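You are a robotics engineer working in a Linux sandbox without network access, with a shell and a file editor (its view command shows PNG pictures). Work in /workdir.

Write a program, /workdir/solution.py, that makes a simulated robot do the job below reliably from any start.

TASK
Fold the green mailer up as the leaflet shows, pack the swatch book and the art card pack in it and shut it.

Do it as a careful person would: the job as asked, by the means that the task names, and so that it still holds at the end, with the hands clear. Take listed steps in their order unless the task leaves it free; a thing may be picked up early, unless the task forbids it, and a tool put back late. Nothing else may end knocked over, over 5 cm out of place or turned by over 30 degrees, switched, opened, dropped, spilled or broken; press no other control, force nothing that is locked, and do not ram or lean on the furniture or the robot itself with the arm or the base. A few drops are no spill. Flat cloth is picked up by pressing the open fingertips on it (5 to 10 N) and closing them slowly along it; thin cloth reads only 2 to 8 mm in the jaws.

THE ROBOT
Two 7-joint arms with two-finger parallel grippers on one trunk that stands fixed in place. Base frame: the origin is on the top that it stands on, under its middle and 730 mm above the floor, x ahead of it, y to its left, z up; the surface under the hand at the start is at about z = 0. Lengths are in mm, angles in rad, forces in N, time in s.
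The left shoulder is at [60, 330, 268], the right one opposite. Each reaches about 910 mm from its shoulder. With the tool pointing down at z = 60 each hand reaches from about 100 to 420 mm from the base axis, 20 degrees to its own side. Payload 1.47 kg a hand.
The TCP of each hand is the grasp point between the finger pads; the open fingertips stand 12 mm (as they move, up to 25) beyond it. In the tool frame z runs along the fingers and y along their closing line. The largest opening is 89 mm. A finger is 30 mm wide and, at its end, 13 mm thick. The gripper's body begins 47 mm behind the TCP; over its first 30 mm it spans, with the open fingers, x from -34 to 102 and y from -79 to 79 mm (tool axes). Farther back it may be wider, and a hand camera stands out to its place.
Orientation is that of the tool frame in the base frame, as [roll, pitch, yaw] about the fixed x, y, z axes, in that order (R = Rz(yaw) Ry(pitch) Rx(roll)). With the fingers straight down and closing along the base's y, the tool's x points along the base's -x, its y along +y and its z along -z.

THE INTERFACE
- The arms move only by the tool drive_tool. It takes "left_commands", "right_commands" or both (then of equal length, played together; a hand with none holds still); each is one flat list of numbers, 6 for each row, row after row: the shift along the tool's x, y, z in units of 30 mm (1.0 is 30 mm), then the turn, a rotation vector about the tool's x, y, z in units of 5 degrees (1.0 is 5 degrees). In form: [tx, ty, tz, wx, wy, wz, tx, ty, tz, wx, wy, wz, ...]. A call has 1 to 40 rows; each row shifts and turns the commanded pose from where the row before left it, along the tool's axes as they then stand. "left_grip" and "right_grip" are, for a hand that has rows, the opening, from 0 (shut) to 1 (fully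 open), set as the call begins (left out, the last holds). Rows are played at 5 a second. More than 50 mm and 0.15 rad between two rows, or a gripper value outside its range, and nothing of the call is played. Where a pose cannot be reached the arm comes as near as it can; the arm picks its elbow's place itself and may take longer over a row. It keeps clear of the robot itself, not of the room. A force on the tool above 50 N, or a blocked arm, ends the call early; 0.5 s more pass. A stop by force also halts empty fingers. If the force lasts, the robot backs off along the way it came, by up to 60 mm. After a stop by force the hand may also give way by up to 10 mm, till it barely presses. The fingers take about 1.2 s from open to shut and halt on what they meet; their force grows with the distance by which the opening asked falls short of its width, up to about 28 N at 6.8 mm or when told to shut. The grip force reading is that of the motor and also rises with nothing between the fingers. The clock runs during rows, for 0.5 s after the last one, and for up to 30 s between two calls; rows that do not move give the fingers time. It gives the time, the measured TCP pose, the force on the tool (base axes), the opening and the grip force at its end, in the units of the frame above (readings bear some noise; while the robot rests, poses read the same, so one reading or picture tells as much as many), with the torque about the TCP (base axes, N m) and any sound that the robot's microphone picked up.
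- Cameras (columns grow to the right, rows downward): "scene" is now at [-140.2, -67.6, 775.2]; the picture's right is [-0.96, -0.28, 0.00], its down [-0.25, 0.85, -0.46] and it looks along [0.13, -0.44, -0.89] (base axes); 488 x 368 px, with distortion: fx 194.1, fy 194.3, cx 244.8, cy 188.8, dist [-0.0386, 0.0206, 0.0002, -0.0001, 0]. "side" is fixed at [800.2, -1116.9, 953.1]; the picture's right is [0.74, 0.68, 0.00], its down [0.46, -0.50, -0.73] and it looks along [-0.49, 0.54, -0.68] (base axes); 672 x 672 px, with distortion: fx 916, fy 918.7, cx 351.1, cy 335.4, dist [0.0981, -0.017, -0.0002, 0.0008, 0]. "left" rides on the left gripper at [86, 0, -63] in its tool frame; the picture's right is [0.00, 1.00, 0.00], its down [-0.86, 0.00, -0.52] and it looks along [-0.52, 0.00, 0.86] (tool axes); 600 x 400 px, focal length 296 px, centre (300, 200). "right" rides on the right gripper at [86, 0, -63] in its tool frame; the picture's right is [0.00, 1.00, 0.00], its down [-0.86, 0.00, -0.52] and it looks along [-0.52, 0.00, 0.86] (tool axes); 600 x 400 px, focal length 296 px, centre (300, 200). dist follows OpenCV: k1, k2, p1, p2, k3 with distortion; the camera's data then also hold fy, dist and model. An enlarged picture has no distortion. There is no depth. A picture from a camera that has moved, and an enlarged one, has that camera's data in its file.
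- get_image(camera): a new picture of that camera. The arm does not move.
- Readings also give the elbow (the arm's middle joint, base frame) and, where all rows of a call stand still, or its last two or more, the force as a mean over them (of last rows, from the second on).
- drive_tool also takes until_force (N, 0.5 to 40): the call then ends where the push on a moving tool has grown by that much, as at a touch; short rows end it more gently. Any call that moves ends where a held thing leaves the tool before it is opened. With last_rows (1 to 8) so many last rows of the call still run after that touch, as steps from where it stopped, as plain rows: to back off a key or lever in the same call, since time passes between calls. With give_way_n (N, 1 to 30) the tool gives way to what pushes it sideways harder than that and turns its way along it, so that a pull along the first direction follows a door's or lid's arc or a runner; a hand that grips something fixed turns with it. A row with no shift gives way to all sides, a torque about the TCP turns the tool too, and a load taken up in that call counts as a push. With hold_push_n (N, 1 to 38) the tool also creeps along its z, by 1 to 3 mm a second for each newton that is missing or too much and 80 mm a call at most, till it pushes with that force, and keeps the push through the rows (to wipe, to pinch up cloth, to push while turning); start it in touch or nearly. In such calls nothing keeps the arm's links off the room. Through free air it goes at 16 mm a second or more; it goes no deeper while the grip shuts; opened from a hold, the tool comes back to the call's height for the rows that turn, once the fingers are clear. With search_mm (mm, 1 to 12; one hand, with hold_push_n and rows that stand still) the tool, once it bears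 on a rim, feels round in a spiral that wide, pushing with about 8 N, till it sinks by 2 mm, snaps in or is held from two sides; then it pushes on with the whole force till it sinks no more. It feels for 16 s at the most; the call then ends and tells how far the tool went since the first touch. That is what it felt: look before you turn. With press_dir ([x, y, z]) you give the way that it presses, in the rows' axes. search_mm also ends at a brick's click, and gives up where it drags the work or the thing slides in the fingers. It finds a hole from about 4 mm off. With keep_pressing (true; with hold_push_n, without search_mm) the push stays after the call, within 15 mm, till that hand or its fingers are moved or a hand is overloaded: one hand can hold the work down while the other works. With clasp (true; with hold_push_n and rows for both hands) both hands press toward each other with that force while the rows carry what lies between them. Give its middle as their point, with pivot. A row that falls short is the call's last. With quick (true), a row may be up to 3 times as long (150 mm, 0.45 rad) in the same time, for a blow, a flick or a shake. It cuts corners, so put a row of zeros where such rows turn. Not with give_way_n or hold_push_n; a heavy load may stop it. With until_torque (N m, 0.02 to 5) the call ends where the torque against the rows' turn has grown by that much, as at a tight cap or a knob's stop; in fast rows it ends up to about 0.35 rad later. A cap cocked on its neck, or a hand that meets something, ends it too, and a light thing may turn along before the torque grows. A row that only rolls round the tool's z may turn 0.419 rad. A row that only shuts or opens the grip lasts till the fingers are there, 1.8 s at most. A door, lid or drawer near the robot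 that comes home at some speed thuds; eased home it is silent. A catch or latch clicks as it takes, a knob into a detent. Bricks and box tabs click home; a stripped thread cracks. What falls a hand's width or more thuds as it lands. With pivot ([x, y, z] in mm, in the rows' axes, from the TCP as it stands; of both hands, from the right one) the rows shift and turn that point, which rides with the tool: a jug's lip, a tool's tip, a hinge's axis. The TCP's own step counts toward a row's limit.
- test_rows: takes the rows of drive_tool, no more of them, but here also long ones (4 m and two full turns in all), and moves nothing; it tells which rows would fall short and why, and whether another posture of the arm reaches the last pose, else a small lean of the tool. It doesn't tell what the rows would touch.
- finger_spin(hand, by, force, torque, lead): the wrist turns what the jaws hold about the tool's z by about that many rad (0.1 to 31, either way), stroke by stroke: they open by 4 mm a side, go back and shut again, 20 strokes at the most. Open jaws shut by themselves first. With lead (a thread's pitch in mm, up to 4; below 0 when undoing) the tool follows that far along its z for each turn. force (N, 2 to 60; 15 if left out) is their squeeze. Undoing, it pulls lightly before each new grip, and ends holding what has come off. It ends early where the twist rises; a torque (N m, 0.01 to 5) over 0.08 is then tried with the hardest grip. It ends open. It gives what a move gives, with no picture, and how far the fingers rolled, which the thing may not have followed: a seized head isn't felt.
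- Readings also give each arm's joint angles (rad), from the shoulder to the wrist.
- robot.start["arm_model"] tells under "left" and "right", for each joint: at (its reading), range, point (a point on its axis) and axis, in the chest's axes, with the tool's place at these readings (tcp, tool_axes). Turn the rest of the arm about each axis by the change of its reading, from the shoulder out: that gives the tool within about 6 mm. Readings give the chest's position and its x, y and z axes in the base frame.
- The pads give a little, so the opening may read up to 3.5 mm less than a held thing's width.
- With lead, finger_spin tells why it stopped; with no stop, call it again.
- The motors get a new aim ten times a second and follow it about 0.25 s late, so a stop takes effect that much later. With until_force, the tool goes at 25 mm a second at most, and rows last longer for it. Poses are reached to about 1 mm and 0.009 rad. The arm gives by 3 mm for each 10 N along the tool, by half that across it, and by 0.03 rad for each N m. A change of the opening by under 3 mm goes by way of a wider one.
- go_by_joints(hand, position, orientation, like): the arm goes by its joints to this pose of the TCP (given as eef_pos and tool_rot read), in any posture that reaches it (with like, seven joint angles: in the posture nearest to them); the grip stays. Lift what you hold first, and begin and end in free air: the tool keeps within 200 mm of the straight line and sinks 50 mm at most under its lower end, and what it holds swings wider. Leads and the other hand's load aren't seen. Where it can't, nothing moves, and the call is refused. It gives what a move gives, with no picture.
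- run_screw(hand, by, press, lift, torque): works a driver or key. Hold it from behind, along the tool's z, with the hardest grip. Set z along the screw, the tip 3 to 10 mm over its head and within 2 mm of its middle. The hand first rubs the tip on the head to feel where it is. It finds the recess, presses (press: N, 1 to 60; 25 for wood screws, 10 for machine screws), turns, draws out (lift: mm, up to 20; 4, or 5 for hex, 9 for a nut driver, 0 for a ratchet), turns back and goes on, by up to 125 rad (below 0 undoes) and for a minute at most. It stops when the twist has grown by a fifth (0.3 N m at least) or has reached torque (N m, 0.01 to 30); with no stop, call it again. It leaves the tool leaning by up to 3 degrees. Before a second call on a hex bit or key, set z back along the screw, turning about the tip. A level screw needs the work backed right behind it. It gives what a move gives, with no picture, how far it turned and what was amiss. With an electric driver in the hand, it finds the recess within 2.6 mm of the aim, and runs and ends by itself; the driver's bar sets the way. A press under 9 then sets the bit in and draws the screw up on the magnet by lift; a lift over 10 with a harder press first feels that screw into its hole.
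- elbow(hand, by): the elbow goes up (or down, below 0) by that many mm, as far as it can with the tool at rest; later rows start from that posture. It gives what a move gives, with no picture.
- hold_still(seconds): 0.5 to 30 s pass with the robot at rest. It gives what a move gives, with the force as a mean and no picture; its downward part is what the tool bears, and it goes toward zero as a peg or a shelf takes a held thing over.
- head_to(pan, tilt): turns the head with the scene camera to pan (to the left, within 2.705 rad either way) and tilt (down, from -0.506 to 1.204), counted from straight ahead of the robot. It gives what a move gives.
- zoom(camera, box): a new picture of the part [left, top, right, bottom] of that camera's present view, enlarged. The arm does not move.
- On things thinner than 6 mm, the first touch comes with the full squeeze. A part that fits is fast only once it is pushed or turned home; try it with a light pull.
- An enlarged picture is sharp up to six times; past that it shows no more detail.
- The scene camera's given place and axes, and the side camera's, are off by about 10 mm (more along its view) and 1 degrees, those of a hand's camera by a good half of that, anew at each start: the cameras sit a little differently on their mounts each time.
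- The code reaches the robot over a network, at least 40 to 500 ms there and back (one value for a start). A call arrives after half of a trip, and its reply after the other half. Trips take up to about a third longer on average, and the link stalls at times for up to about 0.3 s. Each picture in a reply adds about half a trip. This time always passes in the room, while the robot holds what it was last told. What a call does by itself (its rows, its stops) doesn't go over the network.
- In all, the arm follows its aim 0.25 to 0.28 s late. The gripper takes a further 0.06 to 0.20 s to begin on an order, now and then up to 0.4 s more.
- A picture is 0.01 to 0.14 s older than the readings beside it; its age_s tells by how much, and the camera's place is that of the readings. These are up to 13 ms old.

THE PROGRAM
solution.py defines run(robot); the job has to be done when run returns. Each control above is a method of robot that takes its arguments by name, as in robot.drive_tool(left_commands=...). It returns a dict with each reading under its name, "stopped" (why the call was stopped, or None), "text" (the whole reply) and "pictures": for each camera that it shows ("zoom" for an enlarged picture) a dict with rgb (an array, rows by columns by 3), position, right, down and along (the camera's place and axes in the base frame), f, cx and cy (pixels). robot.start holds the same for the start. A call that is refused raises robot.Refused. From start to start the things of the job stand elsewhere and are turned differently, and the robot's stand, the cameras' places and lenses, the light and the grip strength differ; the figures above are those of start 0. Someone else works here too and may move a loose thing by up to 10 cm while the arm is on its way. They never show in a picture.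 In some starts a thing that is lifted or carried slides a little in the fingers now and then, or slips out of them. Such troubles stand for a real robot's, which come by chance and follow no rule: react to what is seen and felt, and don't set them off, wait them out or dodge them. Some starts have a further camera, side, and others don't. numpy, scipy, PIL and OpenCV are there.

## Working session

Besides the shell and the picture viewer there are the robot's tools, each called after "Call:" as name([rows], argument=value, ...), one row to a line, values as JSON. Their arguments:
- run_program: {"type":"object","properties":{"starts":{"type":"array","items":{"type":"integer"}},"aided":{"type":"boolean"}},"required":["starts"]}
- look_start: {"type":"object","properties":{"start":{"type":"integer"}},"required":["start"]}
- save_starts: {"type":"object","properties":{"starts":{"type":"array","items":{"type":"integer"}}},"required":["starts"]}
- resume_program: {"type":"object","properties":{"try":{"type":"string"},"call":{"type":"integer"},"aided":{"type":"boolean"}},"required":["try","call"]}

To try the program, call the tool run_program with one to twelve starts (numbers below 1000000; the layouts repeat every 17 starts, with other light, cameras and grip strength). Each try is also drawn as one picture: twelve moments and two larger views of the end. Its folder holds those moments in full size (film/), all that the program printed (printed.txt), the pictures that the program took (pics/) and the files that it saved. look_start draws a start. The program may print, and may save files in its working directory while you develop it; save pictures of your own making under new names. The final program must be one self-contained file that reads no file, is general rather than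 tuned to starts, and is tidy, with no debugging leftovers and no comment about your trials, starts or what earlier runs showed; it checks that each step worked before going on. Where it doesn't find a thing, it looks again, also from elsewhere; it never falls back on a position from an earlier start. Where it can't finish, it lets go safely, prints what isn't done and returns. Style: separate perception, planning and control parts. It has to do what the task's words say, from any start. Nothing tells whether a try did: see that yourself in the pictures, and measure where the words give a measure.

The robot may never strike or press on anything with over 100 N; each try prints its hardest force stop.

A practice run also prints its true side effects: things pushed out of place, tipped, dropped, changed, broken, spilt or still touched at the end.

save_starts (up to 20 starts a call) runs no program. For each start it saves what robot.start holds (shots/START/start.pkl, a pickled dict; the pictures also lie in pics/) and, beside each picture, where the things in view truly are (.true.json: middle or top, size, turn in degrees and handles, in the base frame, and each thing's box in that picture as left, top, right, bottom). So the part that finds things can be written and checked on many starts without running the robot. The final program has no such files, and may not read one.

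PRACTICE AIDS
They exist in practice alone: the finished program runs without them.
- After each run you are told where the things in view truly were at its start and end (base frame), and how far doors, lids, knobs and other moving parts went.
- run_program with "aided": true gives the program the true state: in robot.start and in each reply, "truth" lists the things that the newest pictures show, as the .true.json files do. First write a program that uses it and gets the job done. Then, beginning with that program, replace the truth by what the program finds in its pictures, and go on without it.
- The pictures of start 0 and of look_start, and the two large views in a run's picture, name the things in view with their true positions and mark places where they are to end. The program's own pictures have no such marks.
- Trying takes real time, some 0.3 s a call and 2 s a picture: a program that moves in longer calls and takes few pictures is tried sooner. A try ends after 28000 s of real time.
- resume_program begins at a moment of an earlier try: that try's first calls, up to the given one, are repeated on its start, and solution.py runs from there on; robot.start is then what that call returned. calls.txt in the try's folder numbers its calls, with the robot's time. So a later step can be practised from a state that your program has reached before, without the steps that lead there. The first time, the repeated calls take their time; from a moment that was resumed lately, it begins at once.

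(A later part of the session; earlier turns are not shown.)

```bash
cd /workdir && cat src/00_geometry.py src/10_models.py
```

```text
"""Fold the green mailer, pack the swatch book and the art card pack in it, and shut it.

Parts: geometry, models, perception, planning, control, and the job itself.
Lengths are in mm and angles in degrees, joint angles in rad. Poses are 4 x 4 matrices.
An arm or a side of the box is +1 (left) or -1 (right).
"""
from contextlib import suppress
from dataclasses import dataclass, field, replace
from functools import partial
from itertools import product

import cv2
import numpy as np
from numpy.linalg import inv, norm
from scipy.spatial.transform import Rotation


class Trouble(Exception):
    """A step could not be planned or did not go as planned."""


# ======================================================================================
# Geometry
# ======================================================================================

X, Y, Z = np.eye(3)


def unit(v):
    return np.asarray(v, float) / norm(v)


def turn(axis, angle):
    return Rotation.from_rotvec(np.asarray(axis, float) * np.radians(angle)).as_matrix()


def heading(angle):
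    return np.array([np.cos(np.radians(angle)), np.sin(np.radians(angle)), 0.0])


def bearing(v):
    return np.degrees(np.arctan2(v[1], v[0]))


def wrap(angle, period=360):
    return (angle + period / 2) % period - period / 2


def pose(axes=np.eye(3), position=(0, 0, 0)):
    out = np.eye(4)
    out[:3, :3], out[:3, 3] = axes, position
    return out


def flat_pose(x, y, yaw):
    return pose(turn(Z, yaw), (x, y, 0))


def turn_about(point, axis, angle):
    axes = turn(axis, angle)
    return pose(axes, point - axes @ point)


def moved(frame, shift):
    return pose(frame[:3, :3], frame[:3, 3] + shift)


def placed(axes, point, feature):
    """The pose with these axes that brings its own point `feature` to `point`."""
    return pose(axes, np.asarray(point, float) - axes @ np.asarray(feature, float))


def apply(frame, points):
    return np.asarray(points, float) @ frame[:3, :3].T + frame[:3, 3]


def axes_from(z, y):
    z = unit(z)
    y = unit(y - z * np.dot(y, z))
    return np.column_stack([np.cross(y, z), y, z])


def difference(a, b):
    """Shift (base axes) and rotation vector (a's axes) that lead from pose a to pose b."""
    return b[:3, 3] - a[:3, 3], Rotation.from_matrix(a[:3, :3].T @ b[:3, :3]).as_rotvec()


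def apart(a, b):
    """How far two poses are from each other, with a turn counted at an arm of 100 mm."""
    shift, spin = difference(a, b)
    return norm(shift) + 100 * norm(spin)


def subdivided(way, step, angle):
    """The way with poses put in between, at most `step` mm and `angle` rad apart."""
    out = [way[0]]
    for a, b in zip(way, way[1:]):
        shift, spin = difference(a, b)
        n = max(1, int(np.ceil(max(norm(shift) / step, norm(spin) / angle) - 1e-6)))
        parts = np.arange(1, n + 1)[:, None] / n
        spins = Rotation.from_rotvec(parts * spin).as_matrix()
        out += [pose(a[:3, :3] @ r, a[:3, 3] + k * shift) for r, k in zip(spins, parts)]
    return out


def segment_distance(points, a, b):
    along = np.clip((points - a) @ (b - a) / np.dot(b - a, b - a), 0, 1)
    return norm(points - a - along[..., None] * (b - a), axis=-1)


def block_corners(block):
    return np.array(list(product(block[0:2], block[2:4], block[4:6])), float)


def block_distance(points, blocks):
    """Signed distance of each point to the nearest block (x0, x1, y0, y1, z0, z1)."""
    out = np.maximum(blocks[:, 0::2] - points[..., None, :], points[..., None, :] - blocks[:, 1::2])
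    return (norm(np.maximum(out, 0), axis=-1) + np.minimum(out.max(-1), 0)).min(-1)


# ======================================================================================
# Models: the robot
# ======================================================================================

ARM_NAME = {1: "left", -1: "right"}
LINKS = np.array([[0, 0, 0], [0, 0, 0], [0, 0, 293], [52.5, 0, 0], [-77.5, 0, 342.5],
                  [0, 0, 0], [-76, 0, 97]], float)
FLANGE_TO_TCP = 149.8
JOINT_LOW = np.array([-3.054, -2.024, -3.054, -0.052, -3.054, -1.658, -3.054])
JOINT_HIGH = np.array([3.054, 2.059, 3.054, 3.159, 3.054, 3.106, 3.054])
SHOULDER_SWEEP = 105.0
FULL_OPENING = 89.0
HAND_CAMERA = np.array([86.0, 0, -63])
MAST = [(np.array([0.0, 0, 0]), np.array([0.0, 0, 55]), 47),
        (np.array([-65.0, 0, 78]), np.array([52.0, 0, 78]), 34),
        (np.array([10.0, 0, 90]), np.array([-150.0, 0, 700]), 22)]


def shoulder(arm):
    return np.array([60.0, 330.0 * arm, 268.0])


def column(arm):
    """The fixed post under a shoulder as a capsule."""
    return shoulder(arm) * [1, 1, 0], shoulder(arm), 63


def kinematics(arm, joints):
    """Tool axes, TCP, joint axes and joint points for a batch of postures (n x 7)."""
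    n = len(joints)
    axes, point = np.tile(np.eye(3), (n, 1, 1)), np.tile(shoulder(arm), (n, 1))
    joint_axes, joint_points = np.empty((n, 7, 3)), np.empty((n, 7, 3))
    cos, sin = np.cos(joints)[..., None], np.sin(joints)[..., None]
    for i in range(7):
        point = point + axes @ LINKS[i]
        a, b, about, sign = (2, 0, 1, 1) if i % 2 else (0, 1, 2, -arm)
        joint_axes[:, i], joint_points[:, i] = sign * axes[:, :, about], point
        u, v = axes[:, :, a].copy(), axes[:, :, b].copy()
        axes[:, :, a] = cos[:, i] * u + sign * sin[:, i] * v
        axes[:, :, b] = cos[:, i] * v - sign * sin[:, i] * u
    return axes * [-1, -1, 1], point + axes[:, :, 2] * FLANGE_TO_TCP, joint_axes, joint_points


def arm_balls(arm, joints):
    """Centres (n x k x 3) and radii of balls that fill an arm from shoulder to palm."""
    axes, tcp, joint_axes, points = kinematics(arm, joints)
    side, tool = -arm * joint_axes, axes[:, :, 2]
    forearm = points[:, 5] - 250 * side[:, 4]
    spine = [(points[:, 1], 0, 0), (points[:, 1] + 75 * side[:, 1], 50, 1),
             (points[:, 1] + 130 * side[:, 2], 58, 2), (points[:, 2] - 80 * side[:, 2], 55, 2),
             (points[:, 3] + 50 * side[:, 3], 52, 2), (points[:, 3] - 70 * side[:, 3], 50, 3),
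             (forearm - 50 * side[:, 3], 50, 3), (forearm + 90 * side[:, 4], 48, 2),
             (points[:, 5] - 70 * side[:, 5] - 70 * side[:, 4], 40, 3), (points[:, 5] - 60 * side[:, 5], 42, 2),
             (points[:, 5] + 35 * side[:, 5], 48, 2), (points[:, 6] - 100 * tool, 46, 2), (tcp - 105 * tool, 48, 4)]
    centres, radii = [], []
    for (a, _, _), (b, radius, count) in zip(spine, spine[1:]):
        centres += [a + k / count * (b - a) for k in range(1, count + 1)]
        radii += [radius] * count
    return np.stack(centres, 1), np.array(radii, float)


def tip_length(opening):
    """How far the fingertips stand beyond the TCP."""
    return np.sqrt(55 ** 2 - (opening / 2 - 8.985) ** 2) - 29.84


TIP = tip_length(0)


def hand_blocks(opening):
    """The gripper with its camera as blocks in the tool frame."""
    t, o = tip_length(opening), opening / 2
    blocks = [[-22, 28, -51, 51, -100, -47], [-31, 36, -52, 52, -165, -100], [-56, -30, -15, 15, -124, -80],
              [70, 108, -15, 15, -100, -50], [31, 80, -8, 8, -130, -85]]
    finger = [(16, o, o + 6.3, t - 40, t), (8, o, o + 13, t - 40, t - 8), (14, o, o + 16, t - 55, t - 40),
              (14, o + 4, o + 30, t - 68, t - 54), (7, 64, 85, -76, -44), (7, 50, 70, -90, -72)]
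    for side, (x, y0, y1, z0, z1) in product((1, -1), finger):
        blocks.append([-x, x, *sorted((side * y0, side * y1)), z0, z1])
    return np.array(blocks, float)


def hand_balls(axes, tcp, opening):
    """Centres (n x k x 3) and radii of balls that fill the gripper at n poses."""
    t, o = tip_length(opening), opening / 2
    balls = [(0, 0, -75, 42), (-40, 0, -100, 24), (55, 0, -105, 20), (89, 0, -75, 28)]
    for side in (1, -1):
        balls += [(0, side * (o + 3), t - 14, 15), (0, side * (o + 8), t - 45, 18), (0, side * 62, -62, 24)]
    balls = np.array(balls)
    return balls[:, :3] @ axes.transpose(0, 2, 1) + tcp[:, None], balls[:, 3]


# ======================================================================================
# Models: the mailer and the things that go in it
# ======================================================================================
# The mailer's frame lies under the middle of its base: x along the long side, y toward
# the lid. Each panel is described where it lies in the flat blank.

CARD = 3.0
HALF_LENGTH, HALF_DEPTH = 88.3, 54.0
FRONT_EDGE, LID_CREASE, TUCK_CREASE, TUCK_EDGE = -114.0, 115.2, 219.5, 274.0
EAR_CREASE, WING_CREASE, FLAP_EDGE = 84.8, 77.0, 217.4
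BLANK_MIDDLE = np.array([0.0, 45, 0])

# Each thing's frame lies under its middle, with x along its long side.
ITEMS = ("swatch book", "art card pack")
ITEM_SIZE = np.array([92.0, 53.0, 17.5])
ITEM_POINTS = np.array(list(product(np.linspace(-0.5, 0.5, 7), np.linspace(-0.5, 0.5, 4), (0, 1)))) * ITEM_SIZE


@dataclass
class Panel:
    parent: str
    hinge: np.ndarray
    axis: np.ndarray
    outline: np.ndarray

    def samples(self, step):
        """Points that cover the panel's middle plane, its rim included."""
        low, high = self.outline.min(0), self.outline.max(0)
        contour = self.outline.astype(np.float32)
        points = [p for p in product(np.arange(low[0], high[0], step), np.arange(low[1], high[1], step))
                  if cv2.pointPolygonTest(contour, p, False) > 0]
        for a, b in zip(self.outline, np.roll(self.outline, -1, 0)):
            points += list(np.linspace(a, b, int(norm(b - a) / step) + 1, endpoint=False))
        return np.column_stack([points, np.full(len(points), CARD / 2)])


def sided(name, side):
    return f"{name} {ARM_NAME[side]}"


def make_panels():
    """The panels, parents first, with outlines that run counter-clockwise."""
    def panel(parent, hinge, axis, outline):
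        outline = np.array(outline, float)
        if cv2.contourArea(outline.astype(np.float32), True) < 0:
            outline = outline[::-1]
        return Panel(parent, np.array([*hinge, CARD / 2]), axis, outline)

    def symmetric(half, flip):
        return half + [tuple(np.multiply(p, flip)) for p in half[::-1]]

    def across(*half):
        return symmetric(list(half), (-1, 1))

    panels = {
        "base": panel("", (0, 0), X, across((HALF_LENGTH, -HALF_DEPTH), (HALF_LENGTH, HALF_DEPTH))),
        "front": panel("base", (0, -HALF_DEPTH), -X, across(
            (EAR_CREASE, -HALF_DEPTH), (EAR_CREASE, FRONT_EDGE), (10, FRONT_EDGE), (8.5, -108.5), (3.5, -104.5))),
        "back": panel("base", (0, HALF_DEPTH), X, across((EAR_CREASE, HALF_DEPTH), (EAR_CREASE, LID_CREASE))),
        "lid": panel("back", (0, LID_CREASE), X, across((WING_CREASE, LID_CREASE), (WING_CREASE, TUCK_CREASE))),
        "tuck": panel("lid", (0, TUCK_CREASE), X, across((72.5, TUCK_CREASE), (72.5, 254), (67, 268), (53, TUCK_EDGE))),
    }
    ear = [(EAR_CREASE, 56), (133.5, 56), (133.5, 97.5), (109.3, 110.5), (EAR_CREASE, 113)]
    wing = [(WING_CREASE, 117), (88, 119), (100, 126), (116, 141), (128, 161), (128, 194), (WING_CREASE, 212)]
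    inner = [(156.1, 51), (213.5, 48), (213.5, 38), (FLAP_EDGE, 38), (FLAP_EDGE, 18), (213.5, 18)]
    for side in (1, -1):
        for name, parent, outline in (
                ("back ear", "back", ear),
                ("front ear", "front", [(x, -y) for x, y in ear]),
                ("wing", "lid", wing),
                ("outer", "base", symmetric([(HALF_LENGTH, HALF_DEPTH), (149.3, HALF_DEPTH)], (1, -1))),
                ("top", sided("outer", side), symmetric([(149.3, 51), (156.1, 51)], (1, -1))),
                ("inner", sided("top", side), symmetric(inner, (1, -1)))):
            panels[sided(name, side)] = panel(parent, (side * outline[0][0], 0), -side * Y,
                                              [(side * x, y) for x, y in outline])
    return panels


PANELS = make_panels()
FOLDS = list(PANELS)[1:]
PANEL_POINTS = {name: panel.samples(12) for name, panel in PANELS.items()}


def panel_frame(name, folds):
    """Takes a panel from its place in the flat blank to its place at these folds."""
    panel = PANELS[name]
    if not panel.parent:
        return np.eye(4)
    return panel_frame(panel.parent, folds) @ turn_about(panel.hinge, panel.axis, folds.get(name, 0))


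@dataclass
class Mailer:
    frame: np.ndarray
    folds: dict = field(default_factory=lambda: dict.fromkeys(FOLDS, 0.0))

    @property
    def centre(self):
        return self.frame[:3, 3]

    @property
    def yaw(self):
        return bearing(self.frame[:3, 0])

    def folded(self, folds):
        return Mailer(self.frame, {**self.folds, **folds})

    def frames(self):
        out = {}
        for name, panel in PANELS.items():
            out[name] = (out[panel.parent] @ turn_about(panel.hinge, panel.axis, self.folds[name])
                         if panel.parent else self.frame)
        return out

    def points(self):
        return np.vstack([apply(frame, PANEL_POINTS[name]) for name, frame in self.frames().items()])
```

```bash
cd /workdir && cat src/20_views.py src/22_mailer_sight.py src/30_postures.py
```

```text
# ======================================================================================
# Perception: pictures
# ======================================================================================

GREEN = 0.045


def small_motion(vector):
    """A shift in mm and a rotation vector in degrees as a pose."""
    return pose(Rotation.from_rotvec(np.radians(vector[3:])).as_matrix(), vector[:3])


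def sample(image, pixels):
    """The image's values at any array of pixel places; nan outside it."""
    flat = pixels.reshape(-1, 2).astype(np.float32)
    padded = np.vstack([flat, np.zeros((-len(flat) % 256 or 256, 2), np.float32)]).reshape(-1, 256, 2)
    values = cv2.remap(image, padded, None, cv2.INTER_LINEAR, borderMode=cv2.BORDER_CONSTANT,
                       borderValue=(np.nan,) * 4)
    return values.reshape(-1, *image.shape[2:])[:len(flat)].reshape(pixels.shape[:-1] + image.shape[2:])


def fill(image, polygon, value=1):
    cv2.fillPoly(image, [np.round(np.clip(polygon, -5000, 5000) * 16).astype(np.int32)], value, shift=4)


class View:
    """One picture without distortion, with its camera's place and what of the robot stands in it."""

    def __init__(self, camera, picture, mounts, balls, blocks):
        self.camera, self.mounts = camera, mounts
        self.rgb = np.asarray(picture["rgb"], np.float32)
        self.stated = pose(np.column_stack([picture[k] for k in ("right", "down", "along")]), picture["position"])
        self.focal, self.middle = picture["f"], np.array([picture["cx"], picture["cy"]]) - 0.5
        self.refresh()
        red, green, blue = cv2.split(cv2.GaussianBlur(self.rgb, (0, 0), 0.8))
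        self.green = (green - np.maximum(red, blue)) / (red + green + blue + 40)
        self.robot_depth = self.draw_robot(balls, blocks)

    def refresh(self):
        """Takes over what is known by now of how the camera sits on its mount."""
        self.frame = self.stated @ small_motion(self.mounts[self.camera])

    @property
    def place(self):
        return self.frame[:3, 3]

    @property
    def shape(self):
        return self.rgb.shape[:2]

    def local(self, points):
        return (points - self.place) @ self.frame[:3, :3]

    def project(self, points):
        local = self.local(points)
        return local[..., :2] / np.maximum(local[..., 2:], 5) * self.focal + self.middle

    def on_level(self, pixels, height):
        """Where the rays through pixels meet a level plane."""
        flat = (np.asarray(pixels, float) - self.middle) / self.focal
        rays = np.concatenate([flat, np.ones_like(flat[..., :1])], -1) @ self.frame[:3, :3].T
        return self.place + rays * (height - self.place[2]) / np.minimum(rays[..., 2:], -1e-3)

    def shows(self, points):
        pixels = self.project(points)
        return ((pixels > 2) & (pixels < np.array(self.shape[::-1]) - 3)).all(-1) & (self.local(points)[..., 2] > 40)

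    def draw_robot(self, balls, blocks):
        """For each pixel, how far off the nearest part of the robot is that may cover it."""
        ring = np.array([heading(a) for a in range(0, 360, 30)])
        shapes = list(blocks)
        for centre, radius in zip(*balls):
            ray = centre - self.place
            if norm(ray) > radius + 40:
                shapes.append(centre + 1.12 * (radius + 4) * ring @ axes_from(ray, [0.1, 0.7, 0.7] * np.ones(3)).T)
        depth = np.full(self.shape, np.inf, np.float32)
        for shape in sorted(shapes, key=lambda points: -norm(points.mean(0) - self.place)):
            if self.local(shape)[:, 2].min() > 8:
                hull = cv2.convexHull(self.project(shape).astype(np.float32))[:, 0]
                fill(depth, hull, float(norm(shape.mean(0) - self.place)))
        return cv2.erode(depth, np.ones((9, 9), np.uint8))

    def evidence(self, point, covers=()):
        """+1 where the picture is green, -1 where it is not, 0 where things near `point` may be hidden."""
        out = np.where(self.robot_depth < norm(point - self.place) + 130, 0, -1).astype(np.float32)
        for corners in covers:
            fill(out, cv2.convexHull(self.project(corners).astype(np.float32))[:, 0], 0)
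        out[self.green > GREEN] = 1
        return out


# ======================================================================================
# Perception: the mailer
# ======================================================================================

def find_blank(views):
    """The flat blank from its green outline anywhere on the table, and the share of it that shows."""
    step, half = 6.0, 54
    xs, ys = np.arange(-380, 760, step), np.arange(-1000, 1000, step)
    grid = np.stack([*np.meshgrid(xs, ys), np.full((len(ys), len(xs)), CARD)], -1)
    votes = np.zeros(grid.shape[:2], np.float32)
    for view in views:
        votes += np.nan_to_num(sample(view.evidence(np.array([600.0, 0, -200])), view.project(grid))) * view.shows(grid)
    votes = np.clip(votes, -1, 1)
    best = (-np.inf, None)
    for yaw in range(0, 360, 4):
        shape = np.zeros((2 * half + 1,) * 2, np.float32)
        for panel in PANELS.values():
            fill(shape, panel.outline @ turn(Z, yaw)[:2, :2].T / step + half)
        rim = cv2.dilate(shape, np.ones((9, 9), np.uint8)) - shape
        scores = cv2.matchTemplate(votes, shape - rim * 0.7, cv2.TM_CCORR) / (shape.sum() + 0.7 * rim.sum())
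        row, col = np.unravel_index(scores.argmax(), scores.shape)
        if scores[row, col] > best[0]:
            best = (scores[row, col], flat_pose(xs[col + half], ys[row + half], yaw))
    return Mailer(best[1]), best[0]


def rim_points(panel, step=4.0):
    """Points along a panel's outline, and for each a point 1 mm further along."""
    points, ahead = [], []
    for a, b in zip(panel.outline, np.roll(panel.outline, -1, 0)):
        n = int(norm(b - a) / step)
        for k in np.arange(1, n) / max(n, 1):
            points.append(a + k * (b - a))
            ahead.append(points[-1] + unit(b - a))
    return np.array([points, ahead])


RIMS = {name: rim_points(panel) for name, panel in PANELS.items()}


def lineage(name):
    """A panel's fold and the folds that carry it."""
    return [name] + lineage(PANELS[name].parent) if PANELS[name].parent else []


def facing(view, frame, flat):
    """Points of a panel on the face that the view sees, and +1 if that is the inner face."""
    inner = (view.place - frame[:3, 3]) @ frame[:3, 2] > CARD / 2
    return flat @ frame[:3, :2].T + frame[:3, 3] + frame[:3, 2] * CARD * inner, 1 if inner else -1


def silhouette(view, frames, shrink=1, canvas=None):
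    if canvas is None:
        canvas = np.zeros([n // shrink for n in view.shape], np.float32)
    for name, frame in frames.items():
        fill(canvas, (view.project(facing(view, frame, PANELS[name].outline)[0]) + 0.5) / shrink - 0.5)
    return canvas


def outline_in_view(view, frames):
    """The rim points at which green should end in the picture: places, pixels, normals, panels."""
    found = []
    for index, (name, frame) in enumerate(frames.items()):
        points, sense = facing(view, frame, RIMS[name])
        pixels = view.project(points)
        along = pixels[1] - pixels[0]
        normals = sense * np.column_stack([-along[:, 1], along[:, 0]]) / (norm(along, axis=1)[:, None] + 1e-9)
        found.append((points[0], pixels[0], normals, np.full(len(normals), index)))
    points, pixels, normals, panels = (np.concatenate(part) for part in zip(*found))
    cover = sample(silhouette(view, frames), pixels[:, None] + normals[:, None] * [[-2.5], [2.5], [5]])
    keep = view.shows(points) & (cover[:, 0] > 0.9) & (cover[:, 1:] < 0.1).all(1)
    return points[keep], pixels[keep], normals[keep], panels[keep]


def green_edges(view, evidence, pixels, normals, reach):
    """How far along each normal green really ends, within `reach` pixels; nan where it does not show."""
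    offsets = np.arange(-reach - 3.0, reach + 3.5)
    profile = np.nan_to_num(sample(evidence, pixels[:, None] + normals[:, None] * offsets[:, None]))
    inside = (profile[:, :-5] > 0.5) & (profile[:, 1:-4] > 0.5) & (profile[:, 2:-3] > 0)
    outside = (profile[:, 3:-2] <= 0) & (profile[:, 4:-1] < -0.5) & (profile[:, 5:] < -0.5)
    places = offsets[2:-3] + 0.5
    distance = np.where(inside & outside, np.abs(places), np.inf)
    rough = places[distance.argmin(1)]
    fine = rough[:, None] + np.arange(-2.5, 2.6, 0.5)
    red = sample(view.rgb, pixels[:, None] + normals[:, None] * fine[..., None])[..., 0]
    rise = np.maximum(np.nan_to_num(np.diff(red, axis=1)), 0) ** 2 + 0.5
    exact = (rise * (fine[:, 1:] - 0.25)).sum(1) / rise.sum(1)
    return np.where(np.isfinite(distance.min(1)), exact, np.nan)


def edge_effects(view, mailer, frames, points, normals, panels):
    """Pixels that each edge moves along its normal per unit of pose, of folds and of the camera's seat."""
    local = view.local(points)
    slope = np.column_stack([normals, -(normals * local[:, :2]).sum(1) / local[:, 2]]) * view.focal / local[:, 2:]
    pull = slope @ view.frame[:3, :3].T

    def turning(axis, through):
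        return np.radians((pull * np.cross(axis, points - through)).sum(1))

    columns = [pull[:, 0], pull[:, 1], turning(Z, mailer.centre)]
    for name in FOLDS:
        carried = np.array([name in lineage(other) for other in PANELS])[panels]
        columns.append(carried * turning(frames[name][:3, :3] @ PANELS[name].axis,
                                         apply(frames[name], PANELS[name].hinge)))
    return np.column_stack(columns), np.hstack([-slope, np.radians(np.cross(slope, local))])


def fit_mailer(views, guess, doubt, covers=(), reaches=(16, 12, 8, 6, 4, 3), seat_doubt=None):
    """Pulls a guess onto the green edges in the views.

    `doubt` is how far off x, y, yaw and each fold may be. With `seat_doubt`, which tells the
    same for each camera's seat on its mount, the seats are corrected too."""
    cameras = list(seat_doubt or ())
    mounts = views[0].mounts
    first = np.concatenate([[*guess.centre[:2], guess.yaw], [guess.folds[name] for name in FOLDS]]
                           + [mounts[camera] for camera in cameras])
    spread = np.concatenate([doubt] + [seat_doubt[camera] for camera in cameras])
    evidence = [view.evidence(guess.centre, covers) for view in views]
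    state, mailer, own = first.copy(), guess, len(doubt)
    for reach in reaches:
        frames = mailer.frames()
        normal, pull = np.diag(spread ** -2.0), (first - state) / spread ** 2
        for view, seen in zip(views, evidence):
            points, pixels, normals, panels = outline_in_view(view, frames)
            miss = green_edges(view, seen, pixels, normals, reach)
            ok = np.isfinite(miss)
            effects = np.zeros((ok.sum(), len(state)))
            effects[:, :own], seat = edge_effects(view, mailer, frames, points[ok], normals[ok], panels[ok])
            if view.camera in cameras:
                at = own + 6 * cameras.index(view.camera)
                effects[:, at:at + 6] = seat
            weights = 0.25 / (1 + (3 * miss[ok] / reach) ** 2)
            normal += effects.T @ (effects * weights[:, None])
            pull += effects.T @ (weights * miss[ok])
        state += np.linalg.solve(normal, pull)
        mailer = Mailer(flat_pose(*state[:3]), dict(zip(FOLDS, state[3:own])))
        for k, camera in enumerate(cameras):
            mounts[camera] = state[own + 6 * k:own + 6 * k + 6].copy()
        for view in views:
            view.refresh()
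    return mailer


# ======================================================================================
# Planning: postures and free motion
# ======================================================================================

AMPLE = 30.0


@dataclass
class Room:
    """What one arm has to keep clear of, how far to its side there is room, and its own opening."""
    other_centres: np.ndarray
    other_radii: np.ndarray
    things: np.ndarray
    width: float
    opening: float


BARE_ROOM = Room(np.array([-900 * Z]), np.ones(1), np.array([-900 * Z]), 465, 0)


@dataclass
class Transfer:
    """Rows out of the present place, a move by joints to entry[0], then rows along entry."""
    margin: float
    exit: list
    joints: np.ndarray
    entry: list


def converge(arm, joints, target, steps):
    """Least joint motion toward a pose, as the arm makes it; also the mm that remain."""
    for _ in range(steps):
        axes, tcp, joint_axes, points = kinematics(arm, joints)
        spin = Rotation.from_matrix(target[:3, :3] @ axes.transpose(0, 2, 1)).as_rotvec()
        error = np.hstack([(target[:3, 3] - tcp) / 1000, spin])[..., None]
        effect = np.concatenate([np.cross(joint_axes, tcp[:, None] - points) / 1000, joint_axes], 2)
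        step = (effect @ np.linalg.solve(effect.transpose(0, 2, 1) @ effect + 1e-6 * np.eye(6), error))[..., 0]
        joints = joints + step * np.minimum(1, 0.5 / (np.abs(step).max(1, keepdims=True) + 1e-9))
    return joints, 1000 * norm(error[:, :3, 0], axis=1) + 100 * norm(error[:, 3:, 0], axis=1)


def postures(arm, target):
    """A spread of the postures in which the arm reaches a pose."""
    toward = -arm * np.radians(bearing(target[:3, 3] - 200 * target[:3, 2] - shoulder(arm)))
    seeds = [(toward - swivel, lean, swivel, 2.0, 0, 1.1, roll)
             for swivel, lean, roll in product(np.linspace(-1.5, 1.5, 9), (-0.4, 0.4), (-2.1, 0, 2.1))]
    joints, left = converge(arm, np.array(seeds), target, 16)
    joints[:, 0::2] = wrap(joints[:, 0::2], 2 * np.pi)
    usable = (left < 1) & (joints > JOINT_LOW + 0.05).all(1) & (joints < JOINT_HIGH - 0.05).all(1)
    joints = joints[usable & (joints[:, 3] < 2.9) & (joints[:, 5] > 0.05)]
    return joints[np.unique(np.round(joints / 0.2), axis=0, return_index=True)[1]]


def track(arm, joints, way):
    """The postures (poses x starts x 7) that rows along a way lead through, and their worst miss."""
    passed, miss = [], np.zeros(len(joints))
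    for target in subdivided(way, 35, 0.15):
        joints, left = converge(arm, joints, target, 2)
        passed.append(joints)
        miss = np.maximum(miss, left)
    return np.array(passed), miss


def ball_gap(centres, radii, others, other_radii):
    flat = centres.reshape(-1, 3)
    squared = (flat ** 2).sum(1)[:, None] + (others ** 2).sum(1) - 2 * flat @ others.T
    gaps = (np.sqrt(np.maximum(squared, 0)) - other_radii).min(1)
    return (gaps.reshape(centres.shape[:2]) - radii).min(1)


def capsule_gap(centres, radii, capsules):
    return np.min([(segment_distance(centres, a, b) - radius - radii).min(1) for a, b, radius in capsules], 0)


def body_margin(centres, radii, room, posts):
    """Margin to the rest of the robot, from which an arm keeps some distance by itself."""
    gap = np.minimum(ball_gap(centres, radii, room.other_centres, room.other_radii), capsule_gap(centres, radii, posts))
    return np.minimum(2 * (gap - 13), capsule_gap(centres, radii, MAST))


def stand_gap(centres, radii, room):
    """Gap to the space round the robot's own patch of table, where a leaflet or a wall may stand."""
    x, y, z = np.moveaxis(centres, -1, 0)
    before = np.minimum(0.8 * (365 + 0.73 * z - x), 590 - x)
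    behind = np.minimum(0.8 * (30 + 0.73 * z + x), 300 + x)
    return (np.min([before, behind, room.width - np.abs(y)], 0) - radii).min(1)


def arm_margin(arm, joints, room):
    """By how many mm each posture keeps the arm, without its hand, within bounds."""
    _, tcp, _, points = kinematics(arm, joints)
    centres, radii = arm_balls(arm, joints)
    ahead, aside, up = (points[:, 3] * [1, arm, 1]).T
    folded = norm(centres[:, :2, None] - centres[:, None, 18:], axis=3) - radii[:2, None] - radii[18:]
    return np.min([
        np.hypot(np.maximum(ahead + 70, 0), np.maximum(480 - aside, 0)) - 130,
        np.maximum(440, arm * tcp[:, 1] - 130) - aside, ahead + 150, up - 380,
        300 * np.minimum(joints - JOINT_LOW, JOINT_HIGH - joints).min(1) - 12, 200 * joints[:, 5],
        300 * (3.06 - joints[:, 3]), 1.5 * (folded.min((1, 2)) - 44), stand_gap(centres, radii, room) + 10,
        body_margin(centres[:, :-2], radii[:-2], room, [column(-arm)])], 0)


def hand_margin(axes, tcp, room):
    """By how many mm the hand clears everything in passing."""
    centres, radii = hand_balls(axes, tcp, room.opening)
    return np.min([body_margin(centres, radii, room, [column(1), column(-1)]), stand_gap(centres, radii, room),
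                   (centres[..., 2] - radii).min(1) - 25, ball_gap(centres, radii, room.things, 0)], 0)


def way_margin(arm, joints, way, room):
    """The least arm margin along a way for each starting posture, and the postures at its end."""
    passed, miss = track(arm, joints, way)
    margin = arm_margin(arm, passed.reshape(-1, 7), room).reshape(passed.shape[:2]).min(0)
    return np.where(miss < 12, margin, -1000), passed[-1]


def passing_margin(way, room):
    poses = np.array(subdivided(way, 30, 0.2))
    return hand_margin(poses[:, :3, :3], poses[:, :3, 3], room).min()


def swing_margin(arm, start, ends, room):
    """The least margin of arm and hand on a move by joints from one posture to each of several.

    A start that is already tight is held against the move less and less as it goes."""
    parts = np.linspace(0, 1, 13)[:, None, None]
    joints = (start + parts * (ends - start)).reshape(-1, 7)
    axes, tcp = kinematics(arm, joints)[:2]
    first, last = tcp[0], kinematics(arm, ends)[1]
    margins = [arm_margin(arm, joints, room) + 10, hand_margin(axes, tcp, room) - 10]
    margins = np.reshape(margins, (2, len(parts), -1))
    margins += np.maximum(AMPLE - margins[:, :1], 0) * np.maximum(1 - 2 * parts[..., 0], 0)
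    tcp = tcp.reshape(len(parts), -1, 3)
    astray = 170 - norm(tcp - (first + parts * (last - first)), axis=2)
    sunk = tcp[..., 2] - np.minimum(first[2], last[:, 2]) + 45
    return np.min([*margins, astray, 2 * sunk], 0)[1:].min(0)


def drawn_out(arm, tool, radius):
    """The pose moved away from the arm's own shoulder to at least this radius."""
    out = (tool[:3, 3] - shoulder(arm)) * [1, 1, 0]
    return moved(tool, out * max(0, radius / norm(out) - 1))


def raised(tool, height):
    return moved(tool, Z * max(0, height - tool[2, 3]))


def upright(tool):
    axis = np.cross(tool[:3, 2], -Z)
    angle = np.degrees(np.arctan2(norm(axis), -tool[2, 2]))
    return pose(turn(axis / max(norm(axis), 1e-9), angle) @ tool[:3, :3], tool[:3, 3])


def side_ways(arm, tool, height):
    """Short ways from a pose out into free air, the plainest first."""
    over = raised(tool, height)
    wide = drawn_out(arm, over, 320)
    homeward = moved(wide, 0.6 * (np.array([330, 170 * arm, max(height, 200)]) - wide[:3, 3]))
    return [[over], [over, wide], [over, upright(wide)], [over, homeward], [over, upright(homeward)],
            [moved(over, 80 * Z)], [moved(over, 80 * Z), raised(homeward, over[2, 3] + 80)]]


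def plan_transfer(arm, joints, tool, way, room, height, barred):
    """The clearest transfer to the start of a way, in a posture that also suits the way itself.

    No move by joints ends near one of the `barred` poses."""
    wary = replace(room, other_radii=room.other_radii + 15)
    best = Transfer(-np.inf, [], joints, [])
    exits = [([], joints, np.inf)]
    for out in side_ways(arm, tool, tool[2, 3] + 40):
        margin, after = way_margin(arm, joints[None], [tool] + out, room)
        exits.append((out, after[0], min(margin[0], passing_margin(out, room)) + 10))
    for rank, entry in enumerate(side_ways(arm, way[0], height)):
        entry = entry[::-1]
        ends = postures(arm, entry[0])
        limit = passing_margin(entry, room) + 10
        if not len(ends) or limit < best.margin or any(apart(entry[0], each) < 45 for each in barred):
            continue
        own = np.minimum(way_margin(arm, ends, entry + way, room)[0], min(limit, AMPLE))
        keep = np.argsort(-own)[:14]
        ends, own = ends[keep], own[keep]
        for order, (out, start, out_margin) in enumerate(exits):
            if min(own[0], out_margin) < best.margin:
                continue
            margin = np.minimum(np.minimum(own, out_margin), swing_margin(arm, start, ends, wary))
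            cost = 2 * np.abs(ends[:, 2]) + np.abs(ends - start).max(1) + 0.5 * (rank + order)
            k = np.argmax(margin - cost)
            if margin[k] - cost[k] > best.margin:
                best = Transfer(margin[k] - cost[k], out, ends[k], entry + way[:1])
            if best.margin > min(own[0], AMPLE) - 8:
                break
        if best.margin > AMPLE - 12:
            break
    return best


def looking_poses(camera, target):
    """Tool poses that hold the hand camera at a place with a target in its clear view."""
    view = unit(np.subtract(target, camera))
    level = unit(np.cross(Z, view))
    return [placed(axes_from(turn(y, 22) @ view, y), camera, HAND_CAMERA) for y in (-level, level)]


def perch(arm):
    """Where an idle hand waits: high beside the work, with its camera on it."""
    return looking_poses((420, 270 * arm, 410), (220, 0, 40))[1]


def high_perch(arm):
    """Where an idle hand waits while the other one reaches over to its side."""
    return moved(perch(arm), (0, 90 * arm, 110))


def way_quality(arm, way, room):
    """The margin that the best posture keeps on a way, however the other shoulder may turn."""
    starts = postures(arm, way[0])
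    if not len(starts):
        return -np.inf
    room = replace(room, other_centres=np.vstack([room.other_centres, shoulder(-arm), shoulder(-arm) + 60 * Z]),
                   other_radii=np.append(room.other_radii, [SHOULDER_SWEEP] * 2))
    poses = np.array(subdivided(way, 30, 0.2))
    centres, radii = hand_balls(poses[:, :3, :3], poses[:, :3, 3], room.opening)
    return min(way_margin(arm, starts, way, room)[0].max(), stand_gap(centres, radii, room).min() + 15,
               body_margin(centres, radii, room, [column(1), column(-1)]).min() + 5)
```

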